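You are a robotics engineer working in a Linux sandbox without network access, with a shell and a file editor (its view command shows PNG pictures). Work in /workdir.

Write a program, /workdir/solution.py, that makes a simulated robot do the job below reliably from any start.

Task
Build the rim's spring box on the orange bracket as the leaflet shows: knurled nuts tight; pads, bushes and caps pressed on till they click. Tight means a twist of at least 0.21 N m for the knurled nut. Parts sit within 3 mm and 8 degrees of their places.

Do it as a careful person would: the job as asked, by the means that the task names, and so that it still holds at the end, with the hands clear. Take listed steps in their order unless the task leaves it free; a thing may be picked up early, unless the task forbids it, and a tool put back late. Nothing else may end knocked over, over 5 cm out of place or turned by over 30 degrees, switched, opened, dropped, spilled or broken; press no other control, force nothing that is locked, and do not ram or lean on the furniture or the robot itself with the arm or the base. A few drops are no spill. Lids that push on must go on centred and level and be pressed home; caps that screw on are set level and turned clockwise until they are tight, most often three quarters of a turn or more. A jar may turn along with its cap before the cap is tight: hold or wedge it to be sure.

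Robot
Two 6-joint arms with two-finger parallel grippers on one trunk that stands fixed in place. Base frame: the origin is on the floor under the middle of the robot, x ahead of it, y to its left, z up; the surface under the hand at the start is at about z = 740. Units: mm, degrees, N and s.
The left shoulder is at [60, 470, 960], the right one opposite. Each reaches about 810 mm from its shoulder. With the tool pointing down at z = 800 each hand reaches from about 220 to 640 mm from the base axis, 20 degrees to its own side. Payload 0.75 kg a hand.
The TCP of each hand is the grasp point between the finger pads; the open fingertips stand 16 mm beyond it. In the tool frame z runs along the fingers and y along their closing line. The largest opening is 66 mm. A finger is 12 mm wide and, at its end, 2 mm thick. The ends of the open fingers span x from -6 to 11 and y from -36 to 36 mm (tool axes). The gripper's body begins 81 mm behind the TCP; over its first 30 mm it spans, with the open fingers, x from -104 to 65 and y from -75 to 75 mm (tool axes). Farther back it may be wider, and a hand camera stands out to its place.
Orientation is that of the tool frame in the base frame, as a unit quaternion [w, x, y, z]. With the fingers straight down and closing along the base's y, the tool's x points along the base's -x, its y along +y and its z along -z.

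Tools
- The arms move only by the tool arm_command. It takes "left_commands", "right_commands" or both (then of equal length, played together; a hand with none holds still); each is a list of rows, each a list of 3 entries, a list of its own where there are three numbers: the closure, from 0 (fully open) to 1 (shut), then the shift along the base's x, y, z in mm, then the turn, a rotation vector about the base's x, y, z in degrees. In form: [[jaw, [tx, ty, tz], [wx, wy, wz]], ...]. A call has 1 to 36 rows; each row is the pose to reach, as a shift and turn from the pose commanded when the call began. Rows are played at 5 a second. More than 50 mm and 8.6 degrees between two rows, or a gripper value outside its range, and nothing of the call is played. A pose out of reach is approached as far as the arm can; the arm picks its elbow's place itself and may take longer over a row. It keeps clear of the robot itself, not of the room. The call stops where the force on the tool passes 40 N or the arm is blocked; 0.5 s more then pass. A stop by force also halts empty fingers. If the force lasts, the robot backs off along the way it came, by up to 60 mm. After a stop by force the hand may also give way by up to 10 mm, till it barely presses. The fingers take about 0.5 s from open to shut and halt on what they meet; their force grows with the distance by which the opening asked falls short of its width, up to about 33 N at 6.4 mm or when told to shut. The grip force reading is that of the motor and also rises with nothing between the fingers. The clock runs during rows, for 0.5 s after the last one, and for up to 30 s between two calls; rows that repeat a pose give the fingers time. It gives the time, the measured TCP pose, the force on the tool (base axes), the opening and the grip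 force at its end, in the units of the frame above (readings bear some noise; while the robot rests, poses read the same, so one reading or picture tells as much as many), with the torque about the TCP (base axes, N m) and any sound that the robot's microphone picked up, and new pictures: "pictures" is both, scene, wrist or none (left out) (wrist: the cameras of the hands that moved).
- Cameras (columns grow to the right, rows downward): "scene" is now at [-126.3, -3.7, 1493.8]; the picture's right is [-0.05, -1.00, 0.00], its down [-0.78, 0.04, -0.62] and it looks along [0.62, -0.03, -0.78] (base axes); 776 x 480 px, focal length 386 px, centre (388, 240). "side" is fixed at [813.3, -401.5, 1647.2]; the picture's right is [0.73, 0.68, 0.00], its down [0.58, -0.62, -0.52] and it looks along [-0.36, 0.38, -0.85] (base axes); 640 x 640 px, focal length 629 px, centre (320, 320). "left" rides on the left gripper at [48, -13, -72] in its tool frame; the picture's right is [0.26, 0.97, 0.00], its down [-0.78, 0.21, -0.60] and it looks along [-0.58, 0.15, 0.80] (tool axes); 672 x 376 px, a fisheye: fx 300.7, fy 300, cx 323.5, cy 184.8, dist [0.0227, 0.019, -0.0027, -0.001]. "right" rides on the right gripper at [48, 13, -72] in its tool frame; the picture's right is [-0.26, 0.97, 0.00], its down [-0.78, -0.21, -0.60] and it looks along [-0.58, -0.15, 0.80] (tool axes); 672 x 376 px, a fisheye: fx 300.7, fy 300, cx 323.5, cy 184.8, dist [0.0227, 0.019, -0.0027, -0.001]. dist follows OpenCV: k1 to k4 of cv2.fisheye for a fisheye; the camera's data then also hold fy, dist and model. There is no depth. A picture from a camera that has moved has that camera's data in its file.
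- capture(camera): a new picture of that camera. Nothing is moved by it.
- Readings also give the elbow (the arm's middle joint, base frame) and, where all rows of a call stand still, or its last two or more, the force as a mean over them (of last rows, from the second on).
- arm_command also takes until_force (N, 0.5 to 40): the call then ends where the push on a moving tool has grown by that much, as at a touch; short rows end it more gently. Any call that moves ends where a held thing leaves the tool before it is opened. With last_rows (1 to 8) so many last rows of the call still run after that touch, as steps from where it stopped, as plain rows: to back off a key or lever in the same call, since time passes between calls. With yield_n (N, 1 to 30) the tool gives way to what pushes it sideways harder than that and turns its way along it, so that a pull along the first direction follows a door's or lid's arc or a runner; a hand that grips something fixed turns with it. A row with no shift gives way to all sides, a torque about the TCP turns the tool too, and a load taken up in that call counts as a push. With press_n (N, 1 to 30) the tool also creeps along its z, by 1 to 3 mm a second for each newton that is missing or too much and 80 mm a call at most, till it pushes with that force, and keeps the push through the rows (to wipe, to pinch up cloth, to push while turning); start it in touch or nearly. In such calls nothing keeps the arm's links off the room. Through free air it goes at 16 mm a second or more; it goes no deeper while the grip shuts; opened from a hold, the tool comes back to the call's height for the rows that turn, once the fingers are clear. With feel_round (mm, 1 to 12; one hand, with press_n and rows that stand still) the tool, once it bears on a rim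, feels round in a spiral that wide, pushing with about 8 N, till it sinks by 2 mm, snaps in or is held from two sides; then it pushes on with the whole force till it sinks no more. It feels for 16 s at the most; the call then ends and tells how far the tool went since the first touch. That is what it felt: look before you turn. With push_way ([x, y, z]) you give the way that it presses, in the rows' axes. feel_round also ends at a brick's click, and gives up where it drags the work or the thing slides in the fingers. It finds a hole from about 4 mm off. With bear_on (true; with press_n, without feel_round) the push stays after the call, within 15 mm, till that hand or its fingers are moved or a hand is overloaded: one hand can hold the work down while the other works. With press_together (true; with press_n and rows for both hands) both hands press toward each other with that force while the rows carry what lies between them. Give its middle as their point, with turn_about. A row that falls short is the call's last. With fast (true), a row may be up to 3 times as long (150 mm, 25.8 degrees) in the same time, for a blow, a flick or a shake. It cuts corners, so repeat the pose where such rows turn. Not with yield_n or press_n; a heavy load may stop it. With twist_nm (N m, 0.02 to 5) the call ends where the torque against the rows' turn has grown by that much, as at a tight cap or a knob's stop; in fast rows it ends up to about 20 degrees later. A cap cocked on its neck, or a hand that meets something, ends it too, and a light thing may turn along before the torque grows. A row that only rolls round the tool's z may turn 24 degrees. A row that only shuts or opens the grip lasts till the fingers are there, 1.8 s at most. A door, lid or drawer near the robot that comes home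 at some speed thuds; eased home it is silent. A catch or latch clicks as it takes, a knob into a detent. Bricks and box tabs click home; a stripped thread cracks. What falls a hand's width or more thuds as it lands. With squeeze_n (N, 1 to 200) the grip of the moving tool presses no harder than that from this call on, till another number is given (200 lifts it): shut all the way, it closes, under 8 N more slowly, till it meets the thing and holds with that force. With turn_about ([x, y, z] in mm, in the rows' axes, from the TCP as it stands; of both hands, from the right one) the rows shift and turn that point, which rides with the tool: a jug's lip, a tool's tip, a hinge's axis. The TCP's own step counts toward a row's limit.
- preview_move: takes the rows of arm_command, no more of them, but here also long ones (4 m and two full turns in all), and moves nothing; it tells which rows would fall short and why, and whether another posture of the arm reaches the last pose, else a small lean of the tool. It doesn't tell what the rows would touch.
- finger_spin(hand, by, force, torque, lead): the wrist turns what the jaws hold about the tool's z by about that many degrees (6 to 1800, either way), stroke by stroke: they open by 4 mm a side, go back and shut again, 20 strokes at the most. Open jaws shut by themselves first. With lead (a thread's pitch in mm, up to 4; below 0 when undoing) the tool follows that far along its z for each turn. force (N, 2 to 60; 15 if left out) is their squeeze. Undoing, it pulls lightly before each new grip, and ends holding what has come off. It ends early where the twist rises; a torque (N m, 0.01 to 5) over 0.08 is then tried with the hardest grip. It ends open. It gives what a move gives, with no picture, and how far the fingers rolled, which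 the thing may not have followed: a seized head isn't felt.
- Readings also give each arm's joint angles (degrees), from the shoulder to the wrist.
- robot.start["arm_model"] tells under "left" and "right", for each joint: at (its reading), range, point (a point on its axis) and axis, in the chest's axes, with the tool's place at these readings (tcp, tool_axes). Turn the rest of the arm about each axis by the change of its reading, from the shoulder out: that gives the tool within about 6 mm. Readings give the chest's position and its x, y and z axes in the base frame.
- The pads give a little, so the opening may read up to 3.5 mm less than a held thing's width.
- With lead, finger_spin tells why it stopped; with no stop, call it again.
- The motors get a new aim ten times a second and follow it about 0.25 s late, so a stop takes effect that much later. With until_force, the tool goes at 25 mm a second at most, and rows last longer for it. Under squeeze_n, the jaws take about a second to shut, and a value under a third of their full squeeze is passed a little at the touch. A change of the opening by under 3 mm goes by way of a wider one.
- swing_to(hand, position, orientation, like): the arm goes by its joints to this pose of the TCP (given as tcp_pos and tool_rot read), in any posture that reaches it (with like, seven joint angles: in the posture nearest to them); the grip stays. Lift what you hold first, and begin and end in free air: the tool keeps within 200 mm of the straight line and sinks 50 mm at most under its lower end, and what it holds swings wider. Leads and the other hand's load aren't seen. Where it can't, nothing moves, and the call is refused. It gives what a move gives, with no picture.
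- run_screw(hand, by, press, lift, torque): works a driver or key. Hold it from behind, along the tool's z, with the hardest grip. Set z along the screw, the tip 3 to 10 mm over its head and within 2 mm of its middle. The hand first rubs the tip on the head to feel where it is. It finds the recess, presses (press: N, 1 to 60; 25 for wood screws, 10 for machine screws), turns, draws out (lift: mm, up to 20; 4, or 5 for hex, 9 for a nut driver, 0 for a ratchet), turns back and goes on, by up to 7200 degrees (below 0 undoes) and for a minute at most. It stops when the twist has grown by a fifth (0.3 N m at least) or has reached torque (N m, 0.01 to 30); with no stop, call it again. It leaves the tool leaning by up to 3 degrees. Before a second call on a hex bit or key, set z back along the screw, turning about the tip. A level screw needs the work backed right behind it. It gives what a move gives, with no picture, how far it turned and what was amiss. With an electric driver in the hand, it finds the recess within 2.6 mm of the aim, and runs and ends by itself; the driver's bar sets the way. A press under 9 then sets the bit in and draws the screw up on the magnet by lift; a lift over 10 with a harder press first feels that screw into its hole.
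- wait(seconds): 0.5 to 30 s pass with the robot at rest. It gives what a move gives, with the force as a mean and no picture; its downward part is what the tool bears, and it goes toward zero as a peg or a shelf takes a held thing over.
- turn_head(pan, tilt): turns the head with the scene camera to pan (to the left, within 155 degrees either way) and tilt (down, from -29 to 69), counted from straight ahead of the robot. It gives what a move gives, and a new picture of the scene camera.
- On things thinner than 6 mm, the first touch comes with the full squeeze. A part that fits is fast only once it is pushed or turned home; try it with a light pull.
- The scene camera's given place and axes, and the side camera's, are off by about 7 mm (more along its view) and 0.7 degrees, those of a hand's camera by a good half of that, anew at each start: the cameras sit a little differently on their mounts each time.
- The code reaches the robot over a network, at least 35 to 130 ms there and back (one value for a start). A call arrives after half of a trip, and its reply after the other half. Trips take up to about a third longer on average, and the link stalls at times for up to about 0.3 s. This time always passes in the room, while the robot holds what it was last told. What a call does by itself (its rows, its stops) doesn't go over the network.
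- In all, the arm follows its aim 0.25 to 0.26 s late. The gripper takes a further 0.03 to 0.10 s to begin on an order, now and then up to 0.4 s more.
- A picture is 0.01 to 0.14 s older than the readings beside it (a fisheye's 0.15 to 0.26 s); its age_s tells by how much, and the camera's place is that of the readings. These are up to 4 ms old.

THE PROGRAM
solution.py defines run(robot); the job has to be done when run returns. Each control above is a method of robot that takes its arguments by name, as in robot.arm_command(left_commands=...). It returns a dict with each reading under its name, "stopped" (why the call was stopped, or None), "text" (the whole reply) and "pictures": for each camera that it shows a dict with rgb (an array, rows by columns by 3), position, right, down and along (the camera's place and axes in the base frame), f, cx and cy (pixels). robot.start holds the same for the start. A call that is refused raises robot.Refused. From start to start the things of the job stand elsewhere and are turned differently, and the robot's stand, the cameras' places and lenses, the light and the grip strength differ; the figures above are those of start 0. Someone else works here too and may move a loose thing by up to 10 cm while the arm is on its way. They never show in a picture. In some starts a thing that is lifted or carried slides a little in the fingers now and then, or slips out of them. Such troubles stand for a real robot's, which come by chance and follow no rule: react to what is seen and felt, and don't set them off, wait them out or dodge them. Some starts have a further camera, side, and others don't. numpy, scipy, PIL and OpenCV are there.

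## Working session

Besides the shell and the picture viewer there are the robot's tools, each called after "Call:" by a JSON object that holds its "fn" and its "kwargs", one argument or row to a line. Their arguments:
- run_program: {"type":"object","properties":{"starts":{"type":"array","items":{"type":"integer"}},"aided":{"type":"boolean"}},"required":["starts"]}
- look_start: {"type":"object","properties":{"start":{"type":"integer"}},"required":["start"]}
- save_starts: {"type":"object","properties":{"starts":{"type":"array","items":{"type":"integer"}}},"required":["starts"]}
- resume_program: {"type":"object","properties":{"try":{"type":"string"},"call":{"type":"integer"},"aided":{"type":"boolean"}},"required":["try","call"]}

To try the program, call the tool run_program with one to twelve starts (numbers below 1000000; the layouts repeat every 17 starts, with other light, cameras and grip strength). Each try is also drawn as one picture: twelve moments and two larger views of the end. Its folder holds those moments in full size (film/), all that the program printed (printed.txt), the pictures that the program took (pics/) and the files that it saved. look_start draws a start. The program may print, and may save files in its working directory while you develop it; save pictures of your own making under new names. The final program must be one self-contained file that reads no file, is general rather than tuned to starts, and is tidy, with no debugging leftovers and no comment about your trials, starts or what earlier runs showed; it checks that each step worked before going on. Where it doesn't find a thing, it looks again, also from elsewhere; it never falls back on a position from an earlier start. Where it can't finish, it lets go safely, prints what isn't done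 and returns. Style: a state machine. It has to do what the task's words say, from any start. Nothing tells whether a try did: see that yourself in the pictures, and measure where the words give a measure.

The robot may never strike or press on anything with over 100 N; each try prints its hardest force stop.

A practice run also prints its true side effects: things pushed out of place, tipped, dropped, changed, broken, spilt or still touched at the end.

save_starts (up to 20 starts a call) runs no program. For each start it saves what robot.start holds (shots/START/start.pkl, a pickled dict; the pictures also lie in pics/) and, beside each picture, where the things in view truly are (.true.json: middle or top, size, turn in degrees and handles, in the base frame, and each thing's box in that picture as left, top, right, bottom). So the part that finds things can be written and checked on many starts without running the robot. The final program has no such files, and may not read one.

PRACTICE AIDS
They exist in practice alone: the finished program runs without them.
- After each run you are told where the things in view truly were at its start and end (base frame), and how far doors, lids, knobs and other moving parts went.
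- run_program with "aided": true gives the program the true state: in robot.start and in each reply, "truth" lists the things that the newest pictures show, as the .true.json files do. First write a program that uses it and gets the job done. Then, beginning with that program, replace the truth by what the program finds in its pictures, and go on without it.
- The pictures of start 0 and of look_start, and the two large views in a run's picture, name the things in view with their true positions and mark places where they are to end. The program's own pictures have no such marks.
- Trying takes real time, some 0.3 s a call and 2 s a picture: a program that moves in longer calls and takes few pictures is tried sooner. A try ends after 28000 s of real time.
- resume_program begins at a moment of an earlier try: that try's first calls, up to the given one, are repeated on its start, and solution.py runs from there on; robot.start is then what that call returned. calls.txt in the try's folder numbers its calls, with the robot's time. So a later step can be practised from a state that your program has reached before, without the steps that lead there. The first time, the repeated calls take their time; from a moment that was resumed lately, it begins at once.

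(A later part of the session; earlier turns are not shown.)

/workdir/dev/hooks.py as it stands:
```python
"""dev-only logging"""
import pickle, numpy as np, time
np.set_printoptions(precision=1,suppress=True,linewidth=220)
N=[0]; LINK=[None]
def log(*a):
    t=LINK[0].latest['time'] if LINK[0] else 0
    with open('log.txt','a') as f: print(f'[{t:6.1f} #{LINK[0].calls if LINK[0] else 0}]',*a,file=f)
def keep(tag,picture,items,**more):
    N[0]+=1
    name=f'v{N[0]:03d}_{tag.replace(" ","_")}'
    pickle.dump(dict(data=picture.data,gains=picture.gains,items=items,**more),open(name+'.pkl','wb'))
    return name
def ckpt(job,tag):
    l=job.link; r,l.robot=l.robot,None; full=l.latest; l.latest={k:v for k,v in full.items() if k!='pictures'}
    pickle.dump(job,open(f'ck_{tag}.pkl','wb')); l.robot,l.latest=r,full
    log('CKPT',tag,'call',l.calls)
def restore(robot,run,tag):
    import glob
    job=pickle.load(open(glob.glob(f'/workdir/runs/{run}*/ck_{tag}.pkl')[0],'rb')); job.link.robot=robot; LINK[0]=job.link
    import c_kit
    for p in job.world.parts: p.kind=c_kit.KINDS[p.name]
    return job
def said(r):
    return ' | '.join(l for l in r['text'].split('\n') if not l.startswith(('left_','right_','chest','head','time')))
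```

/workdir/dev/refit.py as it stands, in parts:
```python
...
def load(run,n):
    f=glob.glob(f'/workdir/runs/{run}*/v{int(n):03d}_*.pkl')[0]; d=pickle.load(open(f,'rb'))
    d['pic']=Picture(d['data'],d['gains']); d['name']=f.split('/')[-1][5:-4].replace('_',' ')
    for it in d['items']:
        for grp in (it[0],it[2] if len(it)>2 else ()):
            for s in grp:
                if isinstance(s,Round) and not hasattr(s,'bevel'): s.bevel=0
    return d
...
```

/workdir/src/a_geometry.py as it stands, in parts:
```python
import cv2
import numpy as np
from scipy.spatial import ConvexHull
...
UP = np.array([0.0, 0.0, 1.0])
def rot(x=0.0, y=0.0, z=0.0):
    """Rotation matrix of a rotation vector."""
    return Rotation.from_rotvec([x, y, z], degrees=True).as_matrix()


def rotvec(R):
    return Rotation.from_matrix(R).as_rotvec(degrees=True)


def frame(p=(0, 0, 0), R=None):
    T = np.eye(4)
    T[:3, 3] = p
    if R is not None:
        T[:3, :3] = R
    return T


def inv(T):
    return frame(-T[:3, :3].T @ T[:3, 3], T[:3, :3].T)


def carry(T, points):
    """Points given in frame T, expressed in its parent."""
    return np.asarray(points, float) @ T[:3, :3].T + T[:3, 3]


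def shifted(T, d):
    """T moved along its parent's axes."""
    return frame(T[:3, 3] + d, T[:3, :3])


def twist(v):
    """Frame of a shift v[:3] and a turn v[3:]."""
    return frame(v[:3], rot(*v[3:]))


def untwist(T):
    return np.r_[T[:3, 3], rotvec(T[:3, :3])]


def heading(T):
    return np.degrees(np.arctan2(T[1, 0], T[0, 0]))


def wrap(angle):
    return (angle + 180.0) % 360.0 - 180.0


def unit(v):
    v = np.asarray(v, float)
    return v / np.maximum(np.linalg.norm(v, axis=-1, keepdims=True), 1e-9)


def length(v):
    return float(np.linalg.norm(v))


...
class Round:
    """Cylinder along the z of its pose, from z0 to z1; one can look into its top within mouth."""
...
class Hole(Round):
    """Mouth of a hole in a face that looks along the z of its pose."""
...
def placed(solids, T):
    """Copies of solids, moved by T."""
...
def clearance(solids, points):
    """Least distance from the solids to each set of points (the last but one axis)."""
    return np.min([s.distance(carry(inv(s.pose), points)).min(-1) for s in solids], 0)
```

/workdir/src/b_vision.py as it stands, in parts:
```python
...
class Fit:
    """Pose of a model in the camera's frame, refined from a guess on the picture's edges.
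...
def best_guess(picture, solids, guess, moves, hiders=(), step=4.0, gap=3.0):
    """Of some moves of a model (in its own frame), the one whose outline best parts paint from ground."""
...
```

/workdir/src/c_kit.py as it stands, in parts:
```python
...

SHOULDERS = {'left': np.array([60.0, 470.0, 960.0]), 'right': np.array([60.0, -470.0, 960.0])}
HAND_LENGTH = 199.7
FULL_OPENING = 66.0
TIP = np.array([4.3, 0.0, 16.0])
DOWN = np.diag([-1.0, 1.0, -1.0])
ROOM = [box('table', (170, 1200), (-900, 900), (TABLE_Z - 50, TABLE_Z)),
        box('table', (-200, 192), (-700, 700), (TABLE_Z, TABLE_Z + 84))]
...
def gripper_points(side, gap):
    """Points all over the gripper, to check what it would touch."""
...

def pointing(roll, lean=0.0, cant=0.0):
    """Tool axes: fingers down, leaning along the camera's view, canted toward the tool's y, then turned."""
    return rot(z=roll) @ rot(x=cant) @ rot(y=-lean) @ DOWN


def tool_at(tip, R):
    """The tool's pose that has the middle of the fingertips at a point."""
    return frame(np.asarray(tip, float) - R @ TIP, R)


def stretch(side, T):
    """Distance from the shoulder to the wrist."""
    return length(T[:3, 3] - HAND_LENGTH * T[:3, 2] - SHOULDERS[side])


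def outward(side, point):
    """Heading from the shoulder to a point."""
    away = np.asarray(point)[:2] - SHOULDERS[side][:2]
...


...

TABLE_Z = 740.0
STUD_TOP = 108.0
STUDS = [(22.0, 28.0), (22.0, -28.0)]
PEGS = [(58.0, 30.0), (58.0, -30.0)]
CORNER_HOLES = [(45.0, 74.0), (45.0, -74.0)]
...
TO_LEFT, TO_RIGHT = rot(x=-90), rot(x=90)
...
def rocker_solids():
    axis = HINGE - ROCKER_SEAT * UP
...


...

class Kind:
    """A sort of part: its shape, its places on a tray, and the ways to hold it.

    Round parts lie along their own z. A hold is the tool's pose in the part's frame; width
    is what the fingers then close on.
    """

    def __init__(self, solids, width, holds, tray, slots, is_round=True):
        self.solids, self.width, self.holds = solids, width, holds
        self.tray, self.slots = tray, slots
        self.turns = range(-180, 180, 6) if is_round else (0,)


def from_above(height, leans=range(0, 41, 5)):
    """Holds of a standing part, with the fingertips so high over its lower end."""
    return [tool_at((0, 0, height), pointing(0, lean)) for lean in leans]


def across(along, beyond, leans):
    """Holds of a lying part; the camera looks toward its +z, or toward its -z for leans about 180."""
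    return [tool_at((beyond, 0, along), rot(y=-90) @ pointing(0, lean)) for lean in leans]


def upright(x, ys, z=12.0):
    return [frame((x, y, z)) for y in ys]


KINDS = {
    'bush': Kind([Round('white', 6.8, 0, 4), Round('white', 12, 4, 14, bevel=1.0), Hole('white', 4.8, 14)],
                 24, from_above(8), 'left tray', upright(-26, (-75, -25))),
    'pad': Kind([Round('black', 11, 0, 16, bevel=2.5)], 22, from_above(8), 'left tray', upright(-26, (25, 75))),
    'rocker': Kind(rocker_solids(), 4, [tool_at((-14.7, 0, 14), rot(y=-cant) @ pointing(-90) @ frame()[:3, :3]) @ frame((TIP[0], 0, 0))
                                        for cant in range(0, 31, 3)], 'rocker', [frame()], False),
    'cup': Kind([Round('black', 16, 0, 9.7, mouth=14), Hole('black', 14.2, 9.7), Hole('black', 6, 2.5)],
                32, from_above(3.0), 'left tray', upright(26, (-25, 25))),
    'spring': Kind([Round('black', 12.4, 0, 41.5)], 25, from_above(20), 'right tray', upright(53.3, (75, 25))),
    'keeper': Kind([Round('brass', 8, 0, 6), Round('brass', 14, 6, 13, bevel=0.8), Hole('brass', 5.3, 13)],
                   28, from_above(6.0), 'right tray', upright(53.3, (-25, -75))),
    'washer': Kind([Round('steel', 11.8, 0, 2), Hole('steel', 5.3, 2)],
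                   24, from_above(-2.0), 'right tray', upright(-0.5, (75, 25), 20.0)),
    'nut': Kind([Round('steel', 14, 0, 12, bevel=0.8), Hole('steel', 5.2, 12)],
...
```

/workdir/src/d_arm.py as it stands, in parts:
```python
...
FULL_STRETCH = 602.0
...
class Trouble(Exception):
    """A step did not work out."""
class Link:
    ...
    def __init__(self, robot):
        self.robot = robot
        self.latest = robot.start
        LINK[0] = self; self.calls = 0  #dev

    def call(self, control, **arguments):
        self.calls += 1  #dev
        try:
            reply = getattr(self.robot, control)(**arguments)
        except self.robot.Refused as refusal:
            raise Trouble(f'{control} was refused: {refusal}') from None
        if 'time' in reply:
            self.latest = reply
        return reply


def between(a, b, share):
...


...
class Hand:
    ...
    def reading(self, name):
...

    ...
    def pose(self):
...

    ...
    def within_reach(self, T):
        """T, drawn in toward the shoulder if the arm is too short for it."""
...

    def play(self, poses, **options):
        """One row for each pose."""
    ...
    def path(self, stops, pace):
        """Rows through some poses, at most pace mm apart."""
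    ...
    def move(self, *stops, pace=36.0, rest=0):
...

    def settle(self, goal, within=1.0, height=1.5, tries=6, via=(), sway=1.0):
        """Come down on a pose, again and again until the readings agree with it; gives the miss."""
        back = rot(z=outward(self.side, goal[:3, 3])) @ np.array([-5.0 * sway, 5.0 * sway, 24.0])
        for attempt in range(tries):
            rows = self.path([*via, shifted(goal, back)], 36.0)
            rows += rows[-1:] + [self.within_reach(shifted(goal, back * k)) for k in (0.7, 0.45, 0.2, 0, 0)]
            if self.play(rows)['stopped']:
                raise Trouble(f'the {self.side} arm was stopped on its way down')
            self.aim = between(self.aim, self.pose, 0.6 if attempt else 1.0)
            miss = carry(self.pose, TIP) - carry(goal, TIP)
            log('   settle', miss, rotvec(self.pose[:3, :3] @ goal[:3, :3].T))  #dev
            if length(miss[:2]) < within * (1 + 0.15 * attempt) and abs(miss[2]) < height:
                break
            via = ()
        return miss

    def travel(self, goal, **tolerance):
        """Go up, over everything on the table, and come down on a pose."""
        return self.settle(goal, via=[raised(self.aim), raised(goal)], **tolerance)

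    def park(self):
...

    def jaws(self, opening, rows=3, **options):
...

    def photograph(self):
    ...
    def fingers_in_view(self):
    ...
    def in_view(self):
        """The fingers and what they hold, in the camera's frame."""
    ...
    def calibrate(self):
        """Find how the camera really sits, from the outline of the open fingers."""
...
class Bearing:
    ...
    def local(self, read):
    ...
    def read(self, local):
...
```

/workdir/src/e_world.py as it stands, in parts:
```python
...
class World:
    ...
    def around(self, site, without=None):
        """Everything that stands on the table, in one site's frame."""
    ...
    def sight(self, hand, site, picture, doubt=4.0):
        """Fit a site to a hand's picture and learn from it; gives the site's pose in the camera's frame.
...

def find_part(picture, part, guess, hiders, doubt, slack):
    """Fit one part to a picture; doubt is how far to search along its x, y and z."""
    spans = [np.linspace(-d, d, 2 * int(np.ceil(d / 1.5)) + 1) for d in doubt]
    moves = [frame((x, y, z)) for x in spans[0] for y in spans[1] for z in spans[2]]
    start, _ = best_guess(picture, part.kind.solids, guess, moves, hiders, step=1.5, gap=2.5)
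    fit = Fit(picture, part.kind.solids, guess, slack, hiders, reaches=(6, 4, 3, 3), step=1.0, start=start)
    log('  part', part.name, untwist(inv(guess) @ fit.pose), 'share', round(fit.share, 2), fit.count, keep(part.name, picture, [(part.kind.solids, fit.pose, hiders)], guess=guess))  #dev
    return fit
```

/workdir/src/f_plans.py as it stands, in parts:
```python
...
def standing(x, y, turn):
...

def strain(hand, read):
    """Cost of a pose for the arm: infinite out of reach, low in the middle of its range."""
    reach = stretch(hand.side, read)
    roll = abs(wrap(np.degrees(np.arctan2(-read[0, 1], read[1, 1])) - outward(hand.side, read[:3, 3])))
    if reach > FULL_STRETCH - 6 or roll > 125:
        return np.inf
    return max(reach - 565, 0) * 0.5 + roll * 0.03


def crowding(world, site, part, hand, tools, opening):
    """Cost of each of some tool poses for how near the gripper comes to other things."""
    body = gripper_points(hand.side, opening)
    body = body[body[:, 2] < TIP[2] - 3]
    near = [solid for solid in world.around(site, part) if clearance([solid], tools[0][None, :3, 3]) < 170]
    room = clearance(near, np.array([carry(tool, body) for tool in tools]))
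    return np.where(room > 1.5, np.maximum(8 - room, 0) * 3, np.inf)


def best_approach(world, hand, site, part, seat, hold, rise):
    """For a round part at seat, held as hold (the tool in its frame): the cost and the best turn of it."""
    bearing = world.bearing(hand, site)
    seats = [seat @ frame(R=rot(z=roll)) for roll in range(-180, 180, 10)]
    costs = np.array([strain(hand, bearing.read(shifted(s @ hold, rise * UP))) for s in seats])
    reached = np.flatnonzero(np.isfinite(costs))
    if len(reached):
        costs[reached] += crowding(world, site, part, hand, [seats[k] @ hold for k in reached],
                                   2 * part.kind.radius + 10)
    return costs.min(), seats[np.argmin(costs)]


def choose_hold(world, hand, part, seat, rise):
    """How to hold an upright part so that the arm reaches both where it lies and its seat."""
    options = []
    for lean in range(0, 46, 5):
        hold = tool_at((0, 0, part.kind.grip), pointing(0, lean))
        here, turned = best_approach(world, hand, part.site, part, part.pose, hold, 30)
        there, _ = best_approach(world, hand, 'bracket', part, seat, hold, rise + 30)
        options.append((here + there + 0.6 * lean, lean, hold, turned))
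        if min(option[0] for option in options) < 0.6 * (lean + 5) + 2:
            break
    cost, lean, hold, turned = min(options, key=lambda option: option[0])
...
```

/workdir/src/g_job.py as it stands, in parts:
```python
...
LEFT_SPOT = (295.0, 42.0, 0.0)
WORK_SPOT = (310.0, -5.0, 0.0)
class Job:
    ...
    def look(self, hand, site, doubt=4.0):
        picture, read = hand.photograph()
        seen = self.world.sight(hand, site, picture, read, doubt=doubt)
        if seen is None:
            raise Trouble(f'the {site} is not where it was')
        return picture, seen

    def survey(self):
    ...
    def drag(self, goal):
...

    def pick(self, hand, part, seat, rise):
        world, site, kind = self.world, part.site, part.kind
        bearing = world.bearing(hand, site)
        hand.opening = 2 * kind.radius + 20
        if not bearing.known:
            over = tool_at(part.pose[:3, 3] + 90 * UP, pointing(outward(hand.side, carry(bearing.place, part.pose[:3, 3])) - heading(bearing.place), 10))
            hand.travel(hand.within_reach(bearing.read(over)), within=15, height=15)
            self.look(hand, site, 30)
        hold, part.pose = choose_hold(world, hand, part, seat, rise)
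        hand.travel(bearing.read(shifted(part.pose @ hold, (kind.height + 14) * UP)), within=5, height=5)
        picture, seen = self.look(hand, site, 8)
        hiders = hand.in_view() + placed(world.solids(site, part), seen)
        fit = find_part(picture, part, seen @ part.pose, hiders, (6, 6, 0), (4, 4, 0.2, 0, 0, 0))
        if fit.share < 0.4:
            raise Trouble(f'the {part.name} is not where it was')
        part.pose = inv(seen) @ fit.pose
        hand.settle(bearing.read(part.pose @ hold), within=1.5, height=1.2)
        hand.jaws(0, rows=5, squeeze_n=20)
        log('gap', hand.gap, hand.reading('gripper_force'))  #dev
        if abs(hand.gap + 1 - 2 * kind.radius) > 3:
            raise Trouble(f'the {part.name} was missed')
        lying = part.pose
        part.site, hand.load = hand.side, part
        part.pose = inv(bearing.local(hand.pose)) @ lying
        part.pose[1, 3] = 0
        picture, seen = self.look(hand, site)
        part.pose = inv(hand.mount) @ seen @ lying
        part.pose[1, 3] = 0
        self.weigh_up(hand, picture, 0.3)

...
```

```bash
cd /workdir; python3 - <<'EOF'
p='/workdir/src/c_kit.py'; s=open(p).read()
a=s.index("class Kind:")
s=s[:a]+'''class Kind:
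    """A sort of part: its shape, its places on a tray, and the ways to hold it.

    Round parts lie along their own z. A hold is the tool's pose in the part's frame; width
    is what the fingers then close on.
    """

    def __init__(self, solids, width, holds, tray, slots, is_round=True):
        self.solids, self.width, self.holds = solids, width, holds
        self.tray, self.slots = tray, slots
        self.turns = range(-180, 180, 6) if is_round else (0,)


def from_above(height, point=TIP):
    """Holds of a standing part, with the fingertips so high over its lower end."""
    return [tool_at((0, 0, height), pointing(0, lean), point) for lean in range(0, 41, 5)]


def upright(x, ys, z=12.0):
    return [frame((x, y, z)) for y in ys]


FIN_HOLDS = [tool_at((-14.7, 0, 14), rot(y=-cant) @ pointing(-90), TIP_ON_AXIS) for cant in range(0, 31, 3)]
PIN_SHANK_HOLDS = [tool_at((6, 0, 60), rot(y=90 - lean)) for lean in (0, 5, 10, 15, 20)]
PIN_HEAD_HOLDS = [tool_at((5, 0, 6), rot(y=90 - 25))]
CAP_END_HOLDS = [tool_at((0, -1, 8.5), rot(x=90))]
CAP_SIDE_HOLDS = [tool_at((-4, 0, 11), rot(y=-90 - lean)) for lean in (20, 25)]

KINDS = {
    'bush': Kind([Round('white', 6.8, 0, 4), Round('white', 12, 4, 14, bevel=1.0), Hole('white', 4.8, 14)],
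                 24, from_above(8), 'left tray', upright(-26, (-75, -25))),
    'pad': Kind([Round('black', 11, 0, 16, bevel=2.5)],
                22, from_above(8), 'left tray', upright(-26, (25, 75))),
    'rocker': Kind(rocker_solids(), 4, FIN_HOLDS, 'rocker', [frame()], is_round=False),
    'pin': Kind([Round('steel', 9, 0, 10.5, bevel=0.8), Round('steel', 5, 10.5, 135.5, bevel=1.2)],
                10, PIN_SHANK_HOLDS, 'rack', [frame((0, -68, 30), TO_LEFT)]),
    'pin cap': Kind([Round('blue', 9, 0, 17, bevel=1.0), Hole('blue', 5.4, 0, frame(R=rot(x=180)))],
                    17.5, CAP_END_HOLDS, 'rack', [frame((0, 111.5, 30), TO_LEFT)]),
    'cup': Kind([Round('black', 16, 0, 9.7, mouth=14), Hole('black', 14.2, 9.7), Hole('black', 6, 2.5)],
                32, from_above(3), 'left tray', upright(26, (-25, 25))),
    'spring': Kind([Round('black', 12.4, 0, 41.5)],
                   25, from_above(20), 'right tray', upright(53.3, (75, 25))),
    'keeper': Kind([Round('brass', 8, 0, 6), Round('brass', 14, 6, 13, bevel=0.8), Hole('brass', 5.3, 13)],
                   28, from_above(6), 'right tray', upright(53.3, (-25, -75))),
    'washer': Kind([Round('steel', 11.8, 0, 2), Hole('steel', 5.3, 2)],
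                   24, from_above(-2), 'right tray', upright(-0.5, (75, 25), 20.0)),
    'nut': Kind([Round('steel', 14, 0, 12, bevel=0.8), Hole('steel', 5.2, 12)],
                28, from_above(2.5, TIP_ON_AXIS)[:1], 'right tray', upright(-0.5, (-25, -75))),
    'thread cap': Kind([Round('red', 8, 0, 15, bevel=2.0)],
                       16, from_above(5), 'right tray', upright(-52.3, (25, -25))),
}
'''
s=s.replace('''def tool_at(tip, R):
    """The tool's pose that has the middle of the fingertips at a point."""
    return frame(np.asarray(tip, float) - R @ TIP, R)''','''def tool_at(place, R, point=TIP):
    """The tool's pose that has one of its points, by default the middle of the fingertips, at a place."""
    return frame(np.asarray(place, float) - R @ point, R)''')
s=s.replace("TIP = np.array([4.3, 0.0, 16.0])\n","TIP = np.array([4.3, 0.0, 16.0])\nTIP_ON_AXIS = np.array([0.0, 0.0, 16.0])\n")
s=s.replace('''def pointing(roll, lean=0.0, cant=0.0):
    """Tool axes: fingers down, leaning along the camera's view, canted toward the tool's y, then turned."""
    return rot(z=roll) @ rot(x=cant) @ rot(y=-lean) @ DOWN''','''def pointing(roll, lean=0.0):
    """Tool axes: fingers down, leaning the way that the camera looks, then turned about the vertical."""
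    return rot(z=roll) @ rot(y=180 - lean)''')
s=s.replace("DOWN = np.diag([-1.0, 1.0, -1.0])\n","")
open(p,'w').write(s)

p='/workdir/src/d_arm.py'; s=open(p).read()
a=s.index("    def settle("); b=s.index("    def travel(")
s=s[:a]+'''    def settle(self, goal, within=1.0, short=1.5, via=(), way=UP):
        """Approach a pose from one way, again and again until the readings agree with it.

        within is the miss allowed across that way, short the miss along it.
        """
        back = 24 * way + way[2] * rot(z=outward(self.side, goal[:3, 3])) @ np.array([-5.0, 5.0, 0.0])
        for attempt in range(6):
            rows = self.path([*via, shifted(goal, back)], 36.0)
            rows += rows[-1:] + [self.within_reach(shifted(goal, back * k)) for k in (0.7, 0.45, 0.2, 0, 0)]
            if self.play(rows)['stopped']:
                raise Trouble(f'the {self.side} arm was stopped on its approach')
            self.aim = between(self.aim, self.pose, 0.6 if attempt else 1.0)
            miss = carry(self.pose, TIP) - carry(goal, TIP)
            log('   settle', miss, rotvec(self.pose[:3, :3] @ goal[:3, :3].T))  #dev
            if length(np.cross(miss, way)) < within * (1 + 0.15 * attempt) and abs(miss @ way) < short:
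                return
            via = ()

'''+s[b:]
s=s.replace("        return self.settle(goal, via=","        self.settle(goal, via=")
s=s.replace("""        if 'time' in reply:
            self.latest = reply
""","""        if 'time' in reply:
            self.latest = reply
        if 'heard' in reply['text']: log('HEARD', said(reply), {k: v for k, v in reply.items() if 'heard' in k})  #dev
        self.clicks += bool(re.search(r'heard:.*(snap|click)', reply['text']))
""")
s=s.replace("        self.latest = robot.start\n","        self.latest = robot.start\n        self.clicks = 0\n")
open(p,'w').write(s)
p='/workdir/src/a_geometry.py'; s=open(p).read()
s=s.replace("import cv2\n","import re\n\nimport cv2\n",1); open(p,'w').write(s)
p='/workdir/dev/hooks.py'; s=open(p).read()
s=s.replace("('left_','right_','chest','head','time')","('left_','right_','chest','head ','time','left joints','right joints')"); open(p,'w').write(s)

p='/workdir/src/e_world.py'; s=open(p).read()
a=s.index("def find_part(")
s=s[:a]+'''def grid(*halves, steps=(1.5, 1.5, 1.5, 3.0, 3.0, 3.0)):
    """Moves that cover so much to each side along and about x, y and z."""
    spans = [np.linspace(-half, half, 2 * int(np.ceil(half / step)) + 1) for half, step in zip(halves, steps)]
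    return [twist(v) for v in np.stack(np.meshgrid(*spans), -1).reshape(-1, 6)]


def find_part(picture, part, pivot, guess, hiders, doubt, slack):
    """Fit a part to a picture; gives its pose in the camera's frame, and the fit.

    pivot is a frame on the part; doubt (how far to search) and slack go by its axes.
    """
    solids = placed(part.kind.solids, inv(pivot))
    step = 1.0 if len(solids) < 5 else 2.0
    start, _ = best_guess(picture, solids, guess @ pivot, grid(*doubt), hiders, step=1.5 * step, gap=2.5)
    fit = Fit(picture, solids, guess @ pivot, slack, hiders, reaches=(6, 4, 3, 3), step=step, start=start)
    log('  part', part.name, untwist(inv(guess @ pivot) @ fit.pose), 'share', round(fit.share, 2), fit.count, keep(part.name, picture, [(solids, fit.pose, hiders)], guess=guess, pivot=pivot))  #dev
    return fit.pose @ inv(pivot), fit
'''
open(p,'w').write(s)

p='/workdir/src/f_plans.py'; s=open(p).read()
a=s.index("def strain(")
s=s[:a]+'''def strain(hand, read):
    """Cost of a pose for the arm: infinite out of reach, least upright and in the middle of its range."""
    reach = stretch(hand.side, read)
    tilt = np.degrees(np.arccos(np.clip(-read[2, 2], -1, 1)))
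    level = rot(*(unit(np.cross(read[:3, 2], -UP)) * tilt)) @ read[:3, :3]
    roll = abs(wrap(heading(level) + 180 - outward(hand.side, read[:3, 3])))
    if reach > FULL_STRETCH - 5 or roll > 140 or tilt > 62:
        return np.inf
    return max(reach - 565, 0) * 0.5 + roll * 0.03 + tilt * 0.3


def crowding(world, site, part, hand, tools):
    """Cost of each of some tool poses for how near the gripper comes to other things."""
    body = gripper_points(hand.side, part.kind.width + 10)
    at_tips = body[:, 2] > TIP[2] - 8
    near = [solid for solid in world.around(site, part) if clearance([solid], tools[0][None, :3, 3]) < 170]
    points = np.array([carry(tool, body) for tool in tools])
    room = np.minimum(clearance(near, points[:, ~at_tips]), clearance(near, points[:, at_tips]) + 6)
    return np.maximum(9 - room, 0) * 3 + np.maximum(2 - room, 0) * 30


def best_approach(world, hand, site, part, seat, hold, rise=0.0):
    """The best turn about its own axis for a part that is to be at seat in some hold; and its cost."""
    bearing = world.bearing(hand, site)
    seats = [seat @ frame(R=rot(z=turn)) for turn in part.kind.turns]
    costs = np.array([max(strain(hand, bearing.read(s @ hold)),
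                          strain(hand, bearing.read(shifted(s @ frame(rise * UP) @ hold, 10 * UP)))) for s in seats])
    reached = np.flatnonzero(np.isfinite(costs))
    if len(reached):
        costs[reached] += crowding(world, site, part, hand, [seats[k] @ hold for k in reached])
    return seats[np.argmin(costs)], costs.min()


def choose_hold(world, hand, part, holds, seat=None, rise=0.0):
    """The hold that suits both where a part lies and its seat, and the part's pose turned to suit that."""
    options = []
    for hold in holds:
        turned, cost = best_approach(world, hand, part.site, part, part.pose, hold)
        if seat is not None and part.kind.turns[0]:
            cost += best_approach(world, hand, 'bracket', part, seat, hold, rise)[1]
        options.append((cost, hold, turned))
        if len(options) > 2 and options[-3][0] < min(options[-2][0], cost, 25):
            break
    cost, hold, turned = min(options, key=lambda option: option[0])
    log('hold', part.name, 'tool', rotvec((turned @ hold)[:3, :3] @ pointing(0).T), [round(o[0]) if o[0] < 1e4 else None for o in options])  #dev
    if cost > 200:
        raise Trouble(f'the {hand.side} hand cannot get at the {part.name}')
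    return hold, turned
'''
open(p,'w').write(s)

p='/workdir/src/g_job.py'; s=open(p).read()
s=s.replace("height=","short=")
s=s.replace("""        picture, read = hand.photograph()
        seen = self.world.sight(hand, site, picture, read, doubt=doubt)""","""        picture = hand.photograph()
        seen = self.world.sight(hand, site, picture, doubt)""")
a=s.index("    def pick(")
s=s[:a]+'''    def get_bearing(self, hand, site, point):
        """Have a first look at a site from well above, if this hand has not seen it yet."""
        bearing = self.world.bearing(hand, site)
        if not bearing.known:
            target = carry(bearing.place, point)
            views = [tool_at(target + 100 * UP, pointing(outward(hand.side, target), lean)) for lean in (10, 25, 35)]
            view = next((v for v in views if stretch(hand.side, v) < FULL_STRETCH + 15), views[-1])
            hand.travel(hand.within_reach(view), within=25, short=25)
            self.look(hand, site, 30)
        return bearing

    def pick(self, hand, part, holds, seat=None, rise=0.0, width=None):
        world, site, width = self.world, part.site, width or part.kind.width
        hand.opening = width + 22
        bearing = self.get_bearing(hand, site, carry(part.pose @ holds[0], TIP))
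        hold, part.pose = choose_hold(world, hand, part, holds, seat, rise)
        depth = max(carry(part.pose, [(0, 0, s.z1)])[0, 2] for s in part.kind.solids if isinstance(s, Round))
        above = max(depth - carry(part.pose @ hold, TIP)[2], 12) + 16
        hand.travel(bearing.read(shifted(part.pose @ hold, above * UP)), within=6, short=6)
        picture, seen = self.look(hand, site, 8)
        if site != part.name:
            pivot = inv(part.pose) @ frame(carry(part.pose @ hold, TIP))
            hiders = hand.in_view() + placed(world.solids(site, part), seen)
            turn = 2.0 if abs(part.pose[2, 2]) < 0.5 else 0.0
            found, fit = find_part(picture, part, pivot, seen @ part.pose, hiders, (6, 6, 0, 0, 0, 0),
                                   (4, 4, 0.3, turn / 2, turn / 2, turn))
            if fit.share < 0.4:
                raise Trouble(f'the {part.name} is not where it was')
            part.pose = inv(seen) @ found
        hand.settle(bearing.read(part.pose @ hold), within=1.6, short=1.3)
        hand.jaws(0, rows=5, squeeze_n=30)
        log('gap', hand.gap, hand.reading('gripper_force'))  #dev
        if not -4 < hand.gap - width < 3 or hand.gap < 2:
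            raise Trouble(f'the {part.name} was missed')
        lying, part.site, hand.load = part.pose, hand.side, part

        def take_over(tool):
            off = carry(inv(tool) @ lying @ hold, TIP) - TIP
            part.pose = frame(off * [1, 0, 1]) @ inv(hold)
            log('  off', off)  #dev

        take_over(bearing.local(hand.pose))
        if site != part.name:
            picture, seen = self.look(hand, site)
            take_over(inv(seen) @ hand.mount)
            self.weigh_up(hand, picture, 0.3)

    def weigh_up(self, hand, picture, slip):
        """Measure how the part sits in the fingers; slip is how far it may have slid in them."""
        part = hand.load
        if hand.gap < part.kind.width - 4 or hand.gap < 2:
            raise Trouble(f'the {part.name} has left the fingers')
        pivot = inv(part.pose) @ frame(TIP - [0, 0, 4])
        long = part.name in ('rocker', 'pin')
        swing = 2 * slip if part.name == 'rocker' else 0
        found, fit = find_part(picture, part, pivot, hand.mount @ part.pose, hand.fingers_in_view(),
                               (1.5 + slip, 0, slip * (slip > 1), swing, 2 * slip * long, 0),
                               (1 + slip, 0.2 + swing / 5, slip, 0.3 + swing, slip + long, 0.3 + long))
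        if fit.share > 0.35:
            part.pose = inv(hand.mount) @ found

    def tool_for(self, hand, seat, rise=0.0):
        """The tool's reading that has the held part so far along its axis from a seat."""
        return self.world.bearing(hand, 'bracket').read(seat @ frame(rise * UP) @ inv(hand.load.pose))

    def off_seat(self, hand, seat):
        """Where the held part is in its seat's frame, by the readings."""
        return inv(seat) @ self.world.bearing(hand, 'bracket').local(hand.pose) @ hand.load.pose

    def view(self, hand, doubt=4.0, slip=0.3):
        picture, _ = self.look(hand, 'bracket', doubt)
        self.weigh_up(hand, picture, slip)

    def line_up(self, hand, seat, rise, within=0.7, nose=0.0):
        """Bring the held part to just before the place where it starts on its way to the seat."""
        world, part = self.world, hand.load
        bearing = world.bearing(hand, 'bracket')
        seat, cost = best_approach(world, hand, 'bracket', part, seat, inv(part.pose), rise)
        log('place', rotvec((seat @ inv(part.pose))[:3, :3] @ pointing(0).T), round(cost))  #dev
        out = np.sign(rise)
        hand.travel(shifted(self.tool_for(hand, seat, rise + 12 * out), 20 * UP), within=8, short=8)
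        self.view(hand, 8 if bearing.known else 30, 2.0)
        for attempt in range(5):
            way = bearing.place[:3, :3] @ seat[:3, 2] * out
            hand.settle(self.tool_for(hand, seat, rise + 5 * out), within=within, short=2.0, way=way)
            self.view(hand)
            off = self.off_seat(hand, seat)
            miss = carry(off, (0, 0, nose))
            log('line up', miss, rotvec(off[:3, :3]))  #dev
            if length(miss[:2]) < within * (1 + 0.2 * attempt):
                break
        return seat

    def feed(self, hand, seat, rise, pace=3.0):
        """Move the held part along its axis to so far from the seat; gives where it got to."""
        hand.move(self.tool_for(hand, seat, rise), pace=pace, rest=1)
        off = self.off_seat(hand, seat)
        log('feed', rise, off[:3, 3], rotvec(off[:3, :3]), hand.reading('force'))  #dev
        return off[2, 3]

    def let_go(self, hand, seat):
        part = hand.load
        hand.jaws(part.kind.width + 10, squeeze_n=200)
        part.site, part.pose, hand.load = 'bracket', seat, None

    def inspect(self, hand, part, lift=45):
        hand.move(shifted(hand.aim, lift * UP), rest=2)
        picture, seen = self.look(hand, 'bracket')
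        hiders = hand.in_view() + placed(self.world.solids('bracket', part), seen)
        find_part(picture, part, frame(), seen @ part.pose, hiders, (1.5, 1.5, 6, 0, 0, 0), (1, 1, 4, 2, 2, 1))
'''
open(p,'w').write(s)
EOF
cat > dev/t_hold.py <<'EOF'
from lays import *
import f_plans, time
L=[]
f_plans.log=lambda *a:L.append(a)
class H:
    def __init__(s,side): s.side=side; s.bearings={}; s.offset=np.zeros(3); s.skew=np.eye(3)
for s in range(17):
    w=world(s); w.places['bracket']=standing(310,-5,0); out=[]
    for name,side,seat,rise in [('rocker','left',frame((0,0,20)),88),('pin','right',frame((-50,-64.5,31.6),TO_LEFT),-125),('pin cap','right',None,0),('nut','right',frame((22,28,80)),28),('spring','right',frame((22,28,26)),82)]:
        part=[p for p in w.parts if p.name==name][-1]; h=H(side)
        try: hold,_=choose_hold(w,h,part,part.kind.holds,seat,rise)
        except Trouble as e: out.append('FAIL')
        out.append(f"{name} {L[-1][3].round()} {min([c for c in L[-1][4] if c is not None],default=None)}")
        if name=='rocker': part.site,part.pose='bracket',seat
    print(s,' | '.join(out))
EOF
cd dev; python3 t_hold.py
```

```text
Traceback (most recent call last):
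  File "/workdir/dev/t_hold.py", line 1, in <module>
    from lays import *
  File "/workdir/dev/lays.py", line 2, in <module>
    from f_plans import *
  File "/workdir/src/f_plans.py", line 1, in <module>
    from e_world import *  #dev
    ^^^^^^^^^^^^^^^^^^^^^
  File "/workdir/src/e_world.py", line 1, in <module>
    from d_arm import *  #dev
    ^^^^^^^^^^^^^^^^^^^
  File "/workdir/src/d_arm.py", line 1, in <module>
    from c_kit import *  #dev
    ^^^^^^^^^^^^^^^^^^^
  File "/workdir/src/c_kit.py", line 12, in <module>
    ROOM = [box('table', (170, 1200), (-900, 900), (TABLE_Z - 50, TABLE_Z)),
                                                    ^^^^^^^
NameError: name 'TABLE_Z' is not defined
```

```bash
cd /workdir; python3 - <<'EOF'
p='/workdir/src/c_kit.py'; s=open(p).read()
s=s.replace("TABLE_Z = 740.0\n","").replace("SHOULDERS = {","TABLE_Z = 740.0\nSHOULDERS = {")
open(p,'w').write(s)
EOF
cd dev; python3 t_hold.py
```

```text
0 rocker [ 12. -12. -89.] 7 | pin [-19. -19.  89.] 26 | pin cap [  0. -42.   0.] 17 | nut [ 0.  0. 24.] 7 | spring [ 2. -5. 42.] 3
1 rocker [ 21. -21. -88.] 10 | pin [-19. -19.  89.] 25 | FAIL | pin cap [0. 0. 0.] None | nut [ 0.  0. 30.] 7 | spring [ 2. -5. 42.] 3
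2 rocker [ 24. -24. -88.] 13 | pin [-28. -28.  87.] 32 | pin cap [  0. -60.   0.] 21 | nut [ 0.  0. 18.] 7 | spring [ 2. -5. 42.] 3
3 rocker [ 16. -16. -89.] 9 | pin [-5. -5. 90.] 21 | pin cap [  0. -12.   0.] 4 | nut [0. 0. 6.] 7 | spring [ 2. -5. 42.] 4
4 rocker [ 19. -19. -89.] 9 | pin [-24. -24.  88.] 28 | FAIL | pin cap [0. 0. 0.] None | nut [ 0.  0. -6.] 7 | spring [ 0. -5.  0.] 4
5 rocker [ 14. -14. -89.] 8 | pin [-20. -27.  89.] 36 | pin cap [  0. -54.   0.] 28 | nut [ 0.  0. 42.] 7 | spring [ 2. -5. 42.] 3
6 rocker [ 19. -19. -89.] 9 | pin [-20. -27.  89.] 33 | pin cap [  0. -54.   0.] 35 | nut [ 0.  0. 24.] 7 | spring [ 2. -5. 42.] 3
7 rocker [ 12. -12. -89.] 7 | pin [-19. -19.  89.] 26 | pin cap [  0. -30.   0.] 25 | nut [ 0.  0. 12.] 7 | spring [  3. -10.  36.] 7
8 rocker [ 21. -21. -88.] 10 | pin [-24. -24.  88.] 29 | pin cap [  0. -36.   0.] 31 | nut [ 0.  0. 18.] 7 | spring [ 2. -5. 42.] 6
9 rocker [ 14. -14. -89.] 8 | pin [-15. -23.  90.] 28 | pin cap [  0. -54.   0.] 35 | nut [ 0.  0. 24.] 7 | spring [ 2. -5. 42.] 3
10 rocker [ 12. -12. -89.] 7 | pin [-9. -9. 90.] 23 | pin cap [  0. -18.   0.] 6 | nut [ 0.  0. 18.] 7 | spring [ 2. -5. 42.] 4
11 rocker [ 14. -14. -89.] 8 | pin [-24. -24.  88.] 28 | pin cap [  0. -60.   0.] 22 | nut [  0.   0. -12.] 7 | spring [ 0. -5.  0.] 4
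12 rocker [ 14. -14. -89.] 8 | pin [-24. -24.  88.] 28 | pin cap [  0. -60.   0.] 22 | nut [ 0.  0. 18.] 7 | spring [ 2. -5. 42.] 4
13 rocker [ 21. -21. -88.] 10 | pin [-28. -28.  87.] 29 | pin cap [  0. -54.   0.] 26 | nut [ 0.  0. 18.] 7 | spring [ 2. -5. 42.] 3
14 rocker [ 14. -14. -89.] 8 | pin [-19. -19.  89.] 26 | pin cap [  0. -36.   0.] 11 | nut [ 0.  0. 18.] 7 | spring [ 2. -5. 42.] 3
15 rocker [ 16. -16. -89.] 8 | pin [-19. -19.  89.] 26 | pin cap [  0. -30.   0.] 9 | nut [ 0.  0. 24.] 7 | spring [ 2. -5. 42.] 3
16 rocker [ 14. -14. -89.] 8 | pin [ 0. -0. 90.] 20 | pin cap [  0. -12.   0.] 5 | nut [ 0.  0. 30.] 6 | spring [ 2. -5. 42.] 3
```

```bash
cd /workdir; python3 - <<'EOF'
p='/workdir/src/c_kit.py'; s=open(p).read()
s=s.replace("""    Round parts lie along their own z. A hold is the tool's pose in the part's frame; width
    is what the fingers then close on.""","""    Round parts lie along their own z. A hold is the tool's pose in the part's frame, and comes
    with a cost; width is what the fingers close on.""")
s=s.replace("return [tool_at((0, 0, height), pointing(0, lean), point) for lean in range(0, 41, 5)]","return [(tool_at((0, 0, height), pointing(0, lean), point), 0.1 * lean) for lean in range(0, 41, 5)]")
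a=s.index("FIN_HOLDS ="); b=s.index("KINDS = {")
s=s[:a]+'''FIN_HOLDS = [(tool_at((-14.7, 0, 14), rot(y=-cant) @ pointing(-90), TIP_ON_AXIS), 1.8 * cant)
             for cant in range(0, 31, 2)]
PIN_SHANK_HOLDS = [(tool_at((6, 0, 60), rot(y=90 - lean)), 0.1 * lean) for lean in (0, 10, 20)]
PIN_HEAD_HOLDS = [(tool_at((5, 0, 6), rot(y=90 - 25)), 0)]
CAP_END_HOLDS = [(tool_at((0, -1, 8.5), rot(y=-askew) @ rot(x=90)), 0.4 * askew) for askew in (0, 6, 12, 18, 24)]
CAP_SIDE_HOLDS = [(tool_at((-4, 0, 11), rot(y=-90 - 20)), 0)]

'''+s[b:]
open(p,'w').write(s)
p='/workdir/src/f_plans.py'; s=open(p).read()
s=s.replace("return max(reach - 565, 0) * 0.5 + roll * 0.03 + tilt * 0.3","return (max(reach - 560, 0) / 10) ** 2 + roll * 0.03 + tilt * 0.25")
s=s.replace("""    for hold in holds:
        turned, cost = best_approach(world, hand, part.site, part, part.pose, hold)
""","""    for hold, penalty in holds:
        turned, cost = best_approach(world, hand, part.site, part, part.pose, hold)
        cost += penalty
""")
open(p,'w').write(s)
p='/workdir/src/g_job.py'; s=open(p).read()
s=s.replace("carry(part.pose @ holds[0], TIP)","carry(part.pose @ holds[0][0], TIP)")
open(p,'w').write(s)
EOF
cd dev; sed -i "s/frame((-50,-64.5,31.6),TO_LEFT),-125/frame((-50,-128.5,31.6),TO_LEFT),-61/; s/,('nut'.*82)\]/]/" t_hold.py; python3 t_hold.py
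```

```text
0 rocker [  5.  -5. -90.] 23 | pin [  2. -30.  91.] 25 | pin cap [  0. -42.   0.] 13
1 rocker [ 11. -11. -90.] 44 | pin [ 11. -20.  90.] 22 | FAIL | pin cap [0. 0. 0.] None
2 rocker [ 13. -13. -89.] 47 | pin [-13. -44.  92.] 30 | pin cap [  0. -54.   0.] 18
3 rocker [ 11. -11. -90.] 37 | pin [ 11. -20.  90.] 23 | pin cap [ 0. -6.  0.] 3
4 rocker [  9.  -9. -90.] 38 | pin [  2. -30.  91.] 24 | FAIL | pin cap [0. 0. 0.] None
5 rocker [  9.  -9. -90.] 34 | pin [ -8. -39.  92.] 27 | pin cap [  0. -54.   0.] 22
6 rocker [  9.  -9. -90.] 37 | pin [ -8. -39.  92.] 27 | pin cap [  0. -54.   0.] 29
7 rocker [  5.  -5. -90.] 23 | pin [  2. -30.  91.] 25 | pin cap [  0. -36.   0.] 20
8 rocker [ 13. -13. -89.] 46 | pin [ -8. -39.  92.] 27 | pin cap [  2. -42.  -6.] 22
9 rocker [  8.  -8. -90.] 33 | pin [  2. -30.  91.] 24 | pin cap [  0. -54.   0.] 29
10 rocker [  6.  -6. -90.] 26 | pin [  6. -25.  91.] 24 | pin cap [  0. -18.   0.] 5
11 rocker [  9.  -9. -90.] 34 | pin [  2. -30.  91.] 25 | pin cap [  0. -54.   0.] 18
12 rocker [  8.  -8. -90.] 33 | pin [ -3. -34.  92.] 26 | pin cap [  0. -54.   0.] 18
13 rocker [ 13. -13. -89.] 45 | pin [ -3. -34.  92.] 26 | pin cap [  0. -54.   0.] 20
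14 rocker [  8.  -8. -90.] 30 | pin [ -3. -34.  92.] 26 | pin cap [  0. -36.   0.] 10
15 rocker [  9.  -9. -90.] 35 | pin [ -3. -34.  92.] 27 | pin cap [  0. -30.   0.] 8
16 rocker [  9.  -9. -90.] 34 | pin [ 16. -16.  89.] 23 | pin cap [  0. -12.   0.] 4
```

```bash
cd /workdir; sed -i 's/rot(y=-askew)/rot(y=askew)/' src/c_kit.py; cd dev; sed -i "s/frame((-50,-128.5,31.6),TO_LEFT),-61/frame((-50,-137.5,31.6),TO_LEFT),-52/; s/range(17)/(1,2,4,6,9,13)/" t_hold.py; python3 t_hold.py
cd ..; cat > solution.py <<'EOF'
import sys; sys.path.insert(0,'/workdir/src')
from g_job import *
import traceback
RESUME=('011_start0','dragged',2)
STOP=8
def run(robot):
    try: go(robot)
    except Exception: log(traceback.format_exc())
def bring(j,spot):
    w=j.world
    for k in range(3):
        p=w.places['bracket']
        if length(p[:2,3]-spot[:2])<12 and abs(heading(p))<5: break
        j.drag(spot); j.survey()
    for h in j.hands.values(): h.bearings.pop('bracket',None)
def first(j,name): return [p for p in j.world.parts if p.name==name and p.site!='bracket'][0]
def press(j,h,seat,rise):
    clicks=j.link.clicks
    for d in (rise-3,-2,-6,-10,-16,-24):
        j.feed(h,seat,d,2.5)
        if j.link.clicks>clicks: return
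    for n in (15,25):
        r=h.play([h.aim]*5,press_n=n); log('press',n,j.off_seat(h,seat)[:3,3],h.reading('force'),said(r)); h.aim=h.pose
        if j.link.clicks>clicks: return
def snap_on(j,side,name,xy,z,rise):
    h=j.hands[side]; part=first(j,name); seat=frame((*xy,z))
    j.pick(h,part,part.kind.holds,seat,rise)
    seat=j.line_up(h,seat,rise)
    press(j,h,seat,rise)
    j.view(h,4,2); log('at',untwist(j.off_seat(h,seat)))
    j.let_go(h,seat); j.inspect(h,part)
def start(j):
    for h in j.hands.values(): h.park()
    for h in j.hands.values(): h.calibrate()
    j.survey()
def rocker(j):
    h=j.hands['left']; part=first(j,'rocker'); seat=frame((0,0,20))
    j.pick(h,part,part.kind.holds,seat,88)
    h.move(shifted(h.aim,60*UP),pace=8,rest=2); log('gap',h.gap)
    j.weigh_up(h,h.photograph(),4); j.weigh_up(h,h.photograph(),1)
    j.line_up(h,seat,88)
    for d in (84,78,60,36):
        j.feed(h,seat,d,4); j.view(h); log('at',untwist(j.off_seat(h,seat)))
    for d in (20,4,-4,-10):
        j.feed(h,seat,d,4); j.view(h); log('at',untwist(j.off_seat(h,seat)))
    j.let_go(h,seat); j.inspect(h,part,70)
STEPS=[start,lambda j:bring(j,LEFT_SPOT),
  lambda j:snap_on(j,'left','bush',CORNER_HOLES[0],0,4),lambda j:snap_on(j,'left','bush',CORNER_HOLES[1],0,4),
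  lambda j:snap_on(j,'left','pad',PEGS[0],4,8),lambda j:snap_on(j,'left','pad',PEGS[1],4,8),
  lambda j:bring(j,WORK_SPOT),rocker]
def go(robot):
    j=restore(robot,*RESUME[:2]) if RESUME else Job(robot)
    j.link.clicks=0
    if RESUME and RESUME[1]=='dragged':
        j.hands['left'].bearings.pop('bracket',None)
    for k in range(RESUME[2] if RESUME else 0,min(STOP,len(STEPS))):
        log('==== STEP',k); STEPS[k](j); ckpt(j,k+1)
EOF
```

```text
1 rocker [ 11. -11. -90.] 44 | pin [-19. -19.  89.] 8 | FAIL | pin cap [0. 0. 0.] None
2 rocker [ 13. -13. -89.] 47 | pin [-28. -28.  87.] 13 | pin cap [  0. -54.   0.] 18
4 rocker [  9.  -9. -90.] 38 | pin [-24. -24.  88.] 11 | FAIL | pin cap [0. 0. 0.] None
6 rocker [  9.  -9. -90.] 37 | pin [-24. -24.  88.] 14 | pin cap [  0. -54.   0.] 29
9 rocker [  8.  -8. -90.] 33 | pin [-19. -19.  89.] 10 | pin cap [  0. -54.   0.] 29
13 rocker [ 13. -13. -89.] 45 | pin [-24. -24.  88.] 11 | pin cap [  0. -54.   0.] 20
```

Call:
{"fn": "resume_program", "kwargs": {
  "try": "011_start0",
  "call": 68
}}

```text
start 0: the program ran to its end; ended at 178 s after 55 calls; force stops 1, the hardest at 40 N; side effects: sb pad1 is still touched; picture: runs/012_start0/film.png
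truly, at the start (base frame, mm): rim bracket middle [587.0, 13.0, 794.0], turned -82.0 degrees; rocker plate middle [647.0, 245.0, 754.0], turned -95.0 degrees; hinge pin middle [671.0, -267.0, 770.0], turned 0.0 degrees; spring cup middle [471.0, 290.0, 757.0], turned -117.0 degrees; coil spring middle [574.0, -196.0, 774.0], turned -99.0 degrees; spring keeper middle [559.0, -295.0, 758.0], turned -99.0 degrees; keeper washer middle [521.0, -188.0, 761.0], turned -99.0 degrees; spring cup middle [448.0, 245.0, 757.0], turned -117.0 degrees; coil spring middle [566.0, -245.0, 774.0], turned -29.0 degrees; spring keeper middle [551.0, -344.0, 758.0], turned -99.0 degrees; keeper washer middle [514.0, -238.0, 761.0], turned -99.0 degrees; pin cap middle [670.0, -147.0, 770.0], turned 0.0 degrees; bump pad middle [447.0, 358.0, 760.0], turned -117.0 degrees; mounting bush middle [402.0, 269.0, 759.0], turned -117.0 degrees; knurled nut middle [507.0, -287.0, 758.0], turned -99.0 degrees; thread cap middle [463.0, -230.0, 759.0], turned -99.0 degrees
truly, at the end (base frame, mm): rim bracket middle [288.0, 30.0, 794.0], turned -90.0 degrees; rocker plate middle [647.0, 245.0, 754.0], turned -95.0 degrees; hinge pin middle [671.0, -267.0, 770.0], turned 0.0 degrees; spring cup middle [470.0, 289.0, 757.0], turned -117.0 degrees; coil spring middle [574.0, -196.0, 774.0], turned -99.0 degrees; spring keeper middle [559.0, -295.0, 758.0], turned -99.0 degrees; keeper washer middle [521.0, -188.0, 761.0], turned -99.0 degrees; spring cup middle [448.0, 244.0, 757.0], turned -117.0 degrees; coil spring middle [566.0, -245.0, 774.0], turned -29.0 degrees; spring keeper middle [551.0, -344.0, 758.0], turned -99.0 degrees; keeper washer middle [514.0, -238.0, 761.0], turned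 -99.0 degrees; pin cap middle [670.0, -147.0, 770.0], turned 0.0 degrees; bump pad middle [447.0, 357.0, 760.0], turned -117.0 degrees; mounting bush middle [332.0, -44.0, 748.0], turned -131.0 degrees; knurled nut middle [507.0, -287.0, 758.0], turned -99.0 degrees; thread cap middle [463.0, -230.0, 759.0], turned -99.0 degrees
```

```bash
cd /workdir; cat > L <<'EOF'
#!/bin/bash
# L run [from-pattern] [grep -v pattern]
f=$(ls -d /workdir/runs/$1*|head -1)/log.txt
sed -n "/${2:-.}/,\$p" $f | sed 's/ spread \[[^]]*\]//; s/  */ /g; s/\[ /[/g; s/ \]/]/g' | grep -Ev "${3:-NOTHING}" | cut -c1-${W:-200}
EOF
chmod +x L; ./L 012 . "settle|sight" | tail -62
```

```text
[107.9 #84] part bush [0.1 -0. -0.2 -0. -0.7 -0.] share 0.82 65 v011_bush
[107.9 #84] at [-0.3 -0.3 0.3 0.1 -0.8 0.1]
[111.0 #87] part bush [-0.1 -0. 0.1 0.1 -0.2 0.] share 0.92 87 v013_bush
[111.0 #87] CKPT 3 call 87
[111.0 #87] ==== STEP 3
[111.0 #87] hold bush tool [-0.3 -5. -6.] [7, 4, 19, 111]
[118.5 #89] part bush [0.4 0.1 -0. 0. -0. 0.] share 1.0 95 v015_bush
[122.8 #91] gap 22.4 32.7
[122.8 #91] off [1.4 -0.7 0.4]
[122.8 #92] off [1.2 0.7 0.9]
[122.8 #92] part bush [-1.4 -0.1 -0.1 0. -0. -0.] share 0.89 70 v017_bush
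[122.8 #92] place [-2.1 -4.7 -48.] 2
[128.4 #94] part bush [-3.4 0.1 -2. -0. 0.1 -0.] share 0.38 31 v019_bush
[136.9 #99] part bush [-0.1 0.1 -0. -0. 0. -0.] share 0.5 41 v021_bush
[136.9 #99] line up [-0.5 0.2 9.1] [0. 0.1 -0.1]
[138.9 #100] feed 1 [1.9 -0.4 6.] [-0. -0.3 -0.1] [-4.8, 8.4, 5.7]
[140.1 #101] feed -2 [3.5 -0.2 2.8] [-0.1 -0.6 -0.1] [0.1, 3.0, 4.7]
[141.3 #102] HEARD heard: snap {'heard': 'snap'}
[141.3 #102] feed -6 [3.8 0.5 1.7] [-0.1 -0.6 -0.1] [-4.6, 9.2, 9.5]
[141.3 #103] part bush [3.1 -0.1 2.3 0. 0.3 0.] share 0.89 70 v023_bush
[141.3 #103] at [0.6 0.2 -0.5 -0.1 -0.3 -0.]
[144.5 #106] part bush [0.4 0. -0.4 -0.2 0.2 0.] share 0.98 93 v025_bush
[144.5 #106] CKPT 4 call 106
[144.5 #106] ==== STEP 4
[144.5 #106] hold pad tool [0. -15. 0.] [15, 19, 13, 12, 15, 17]
[153.6 #109] part pad [-0.2 0.1 -0. -0. -0. 0.] share 1.0 64 v027_pad
[157.8 #111] gap 20.8 33.1
[157.8 #111] off [0.2 1. -0.]
[157.8 #112] off [-0.6 1. 0.1]
[157.8 #112] part pad [-0.2 -0.1 0. 0. -0. -0.] share 0.88 15 v029_pad
[157.8 #112] place [-19.6 -5.3 -148.9] 7
[165.1 #114] part pad [-0.6 -0.1 1.4 0. -0.2 -0.] share 1.0 19 v031_pad
[169.5 #117] part pad [0. -0. 0. 0. -0. -0.] share 1.0 19 v033_pad
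[169.5 #117] line up [-0.3 0.3 13.7] [-0.1 -0.1 -0.3]
[171.6 #118] feed 5 [-0.7 3.9 7.2] [0.9 0.2 0.1] [-0.6, 1.9, 2.8]
[173.0 #119] feed -2 [-0.8 4.3 7.2] [1.1 -0.1 0.4] [-3.5, 6.2, 12.8]
[174.2 #120] feed -6 [-0.8 4.6 7.1] [1. -0.2 0.4] [-4.2, 7.9, 18.2]
[175.4 #121] feed -10 [-1. 5. 7.1] [1.1 -0.2 0.4] [-6.8, 10.5, 23.2]
[176.8 #122] feed -16 [-0.9 5.9 7.] [1.4 -0.4 0.5] [-8.1, 13.9, 29.2]
[178.1 #123] Traceback (most recent call last):
 File "solution.py", line 7, in run
 try: go(robot)
 ~~^^^^^^^
 File "solution.py", line 57, in go
 log('==== STEP',k); STEPS[k](j); ckpt(j,k+1)
 ~~~~~~~~^^^
 File "solution.py", line 49, in <lambda>
 lambda j:snap_on(j,'left','pad',PEGS[0],4,8),lambda j:snap_on(j,'left','pad',PEGS[1],4,8),
 ~~~~~~~^^^^^^^^^^^^^^^^^^^^^^^^^^^^
 File "solution.py", line 29, in snap_on
 press(j,h,seat,rise)
 ~~~~~^^^^^^^^^^^^^^^
 File "solution.py", line 20, in press
 j.feed(h,seat,d,2.5)
 ~~~~~~^^^^^^^^^^^^^^
 File "/workdir/src/g_job.py", line 163, in feed
 hand.move(self.tool_for(hand, seat, rise), pace=pace, rest=1)
 ~~~~~~~~~^^^^^^^^^^^^^^^^^^^^^^^^^^^^^^^^^^^^^^^^^^^^^^^^^^^^
 File "/workdir/src/d_arm.py", line 112, in move
 raise Trouble(f"the {self.side} arm was stopped: {reply['stopped']}")
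d_arm.Trouble: the left arm was stopped: stopped in row 4 (left hand): the force on the tool passed its limit at 40 N (the readings are from after the stop); the commanded pose is now the measured one
```

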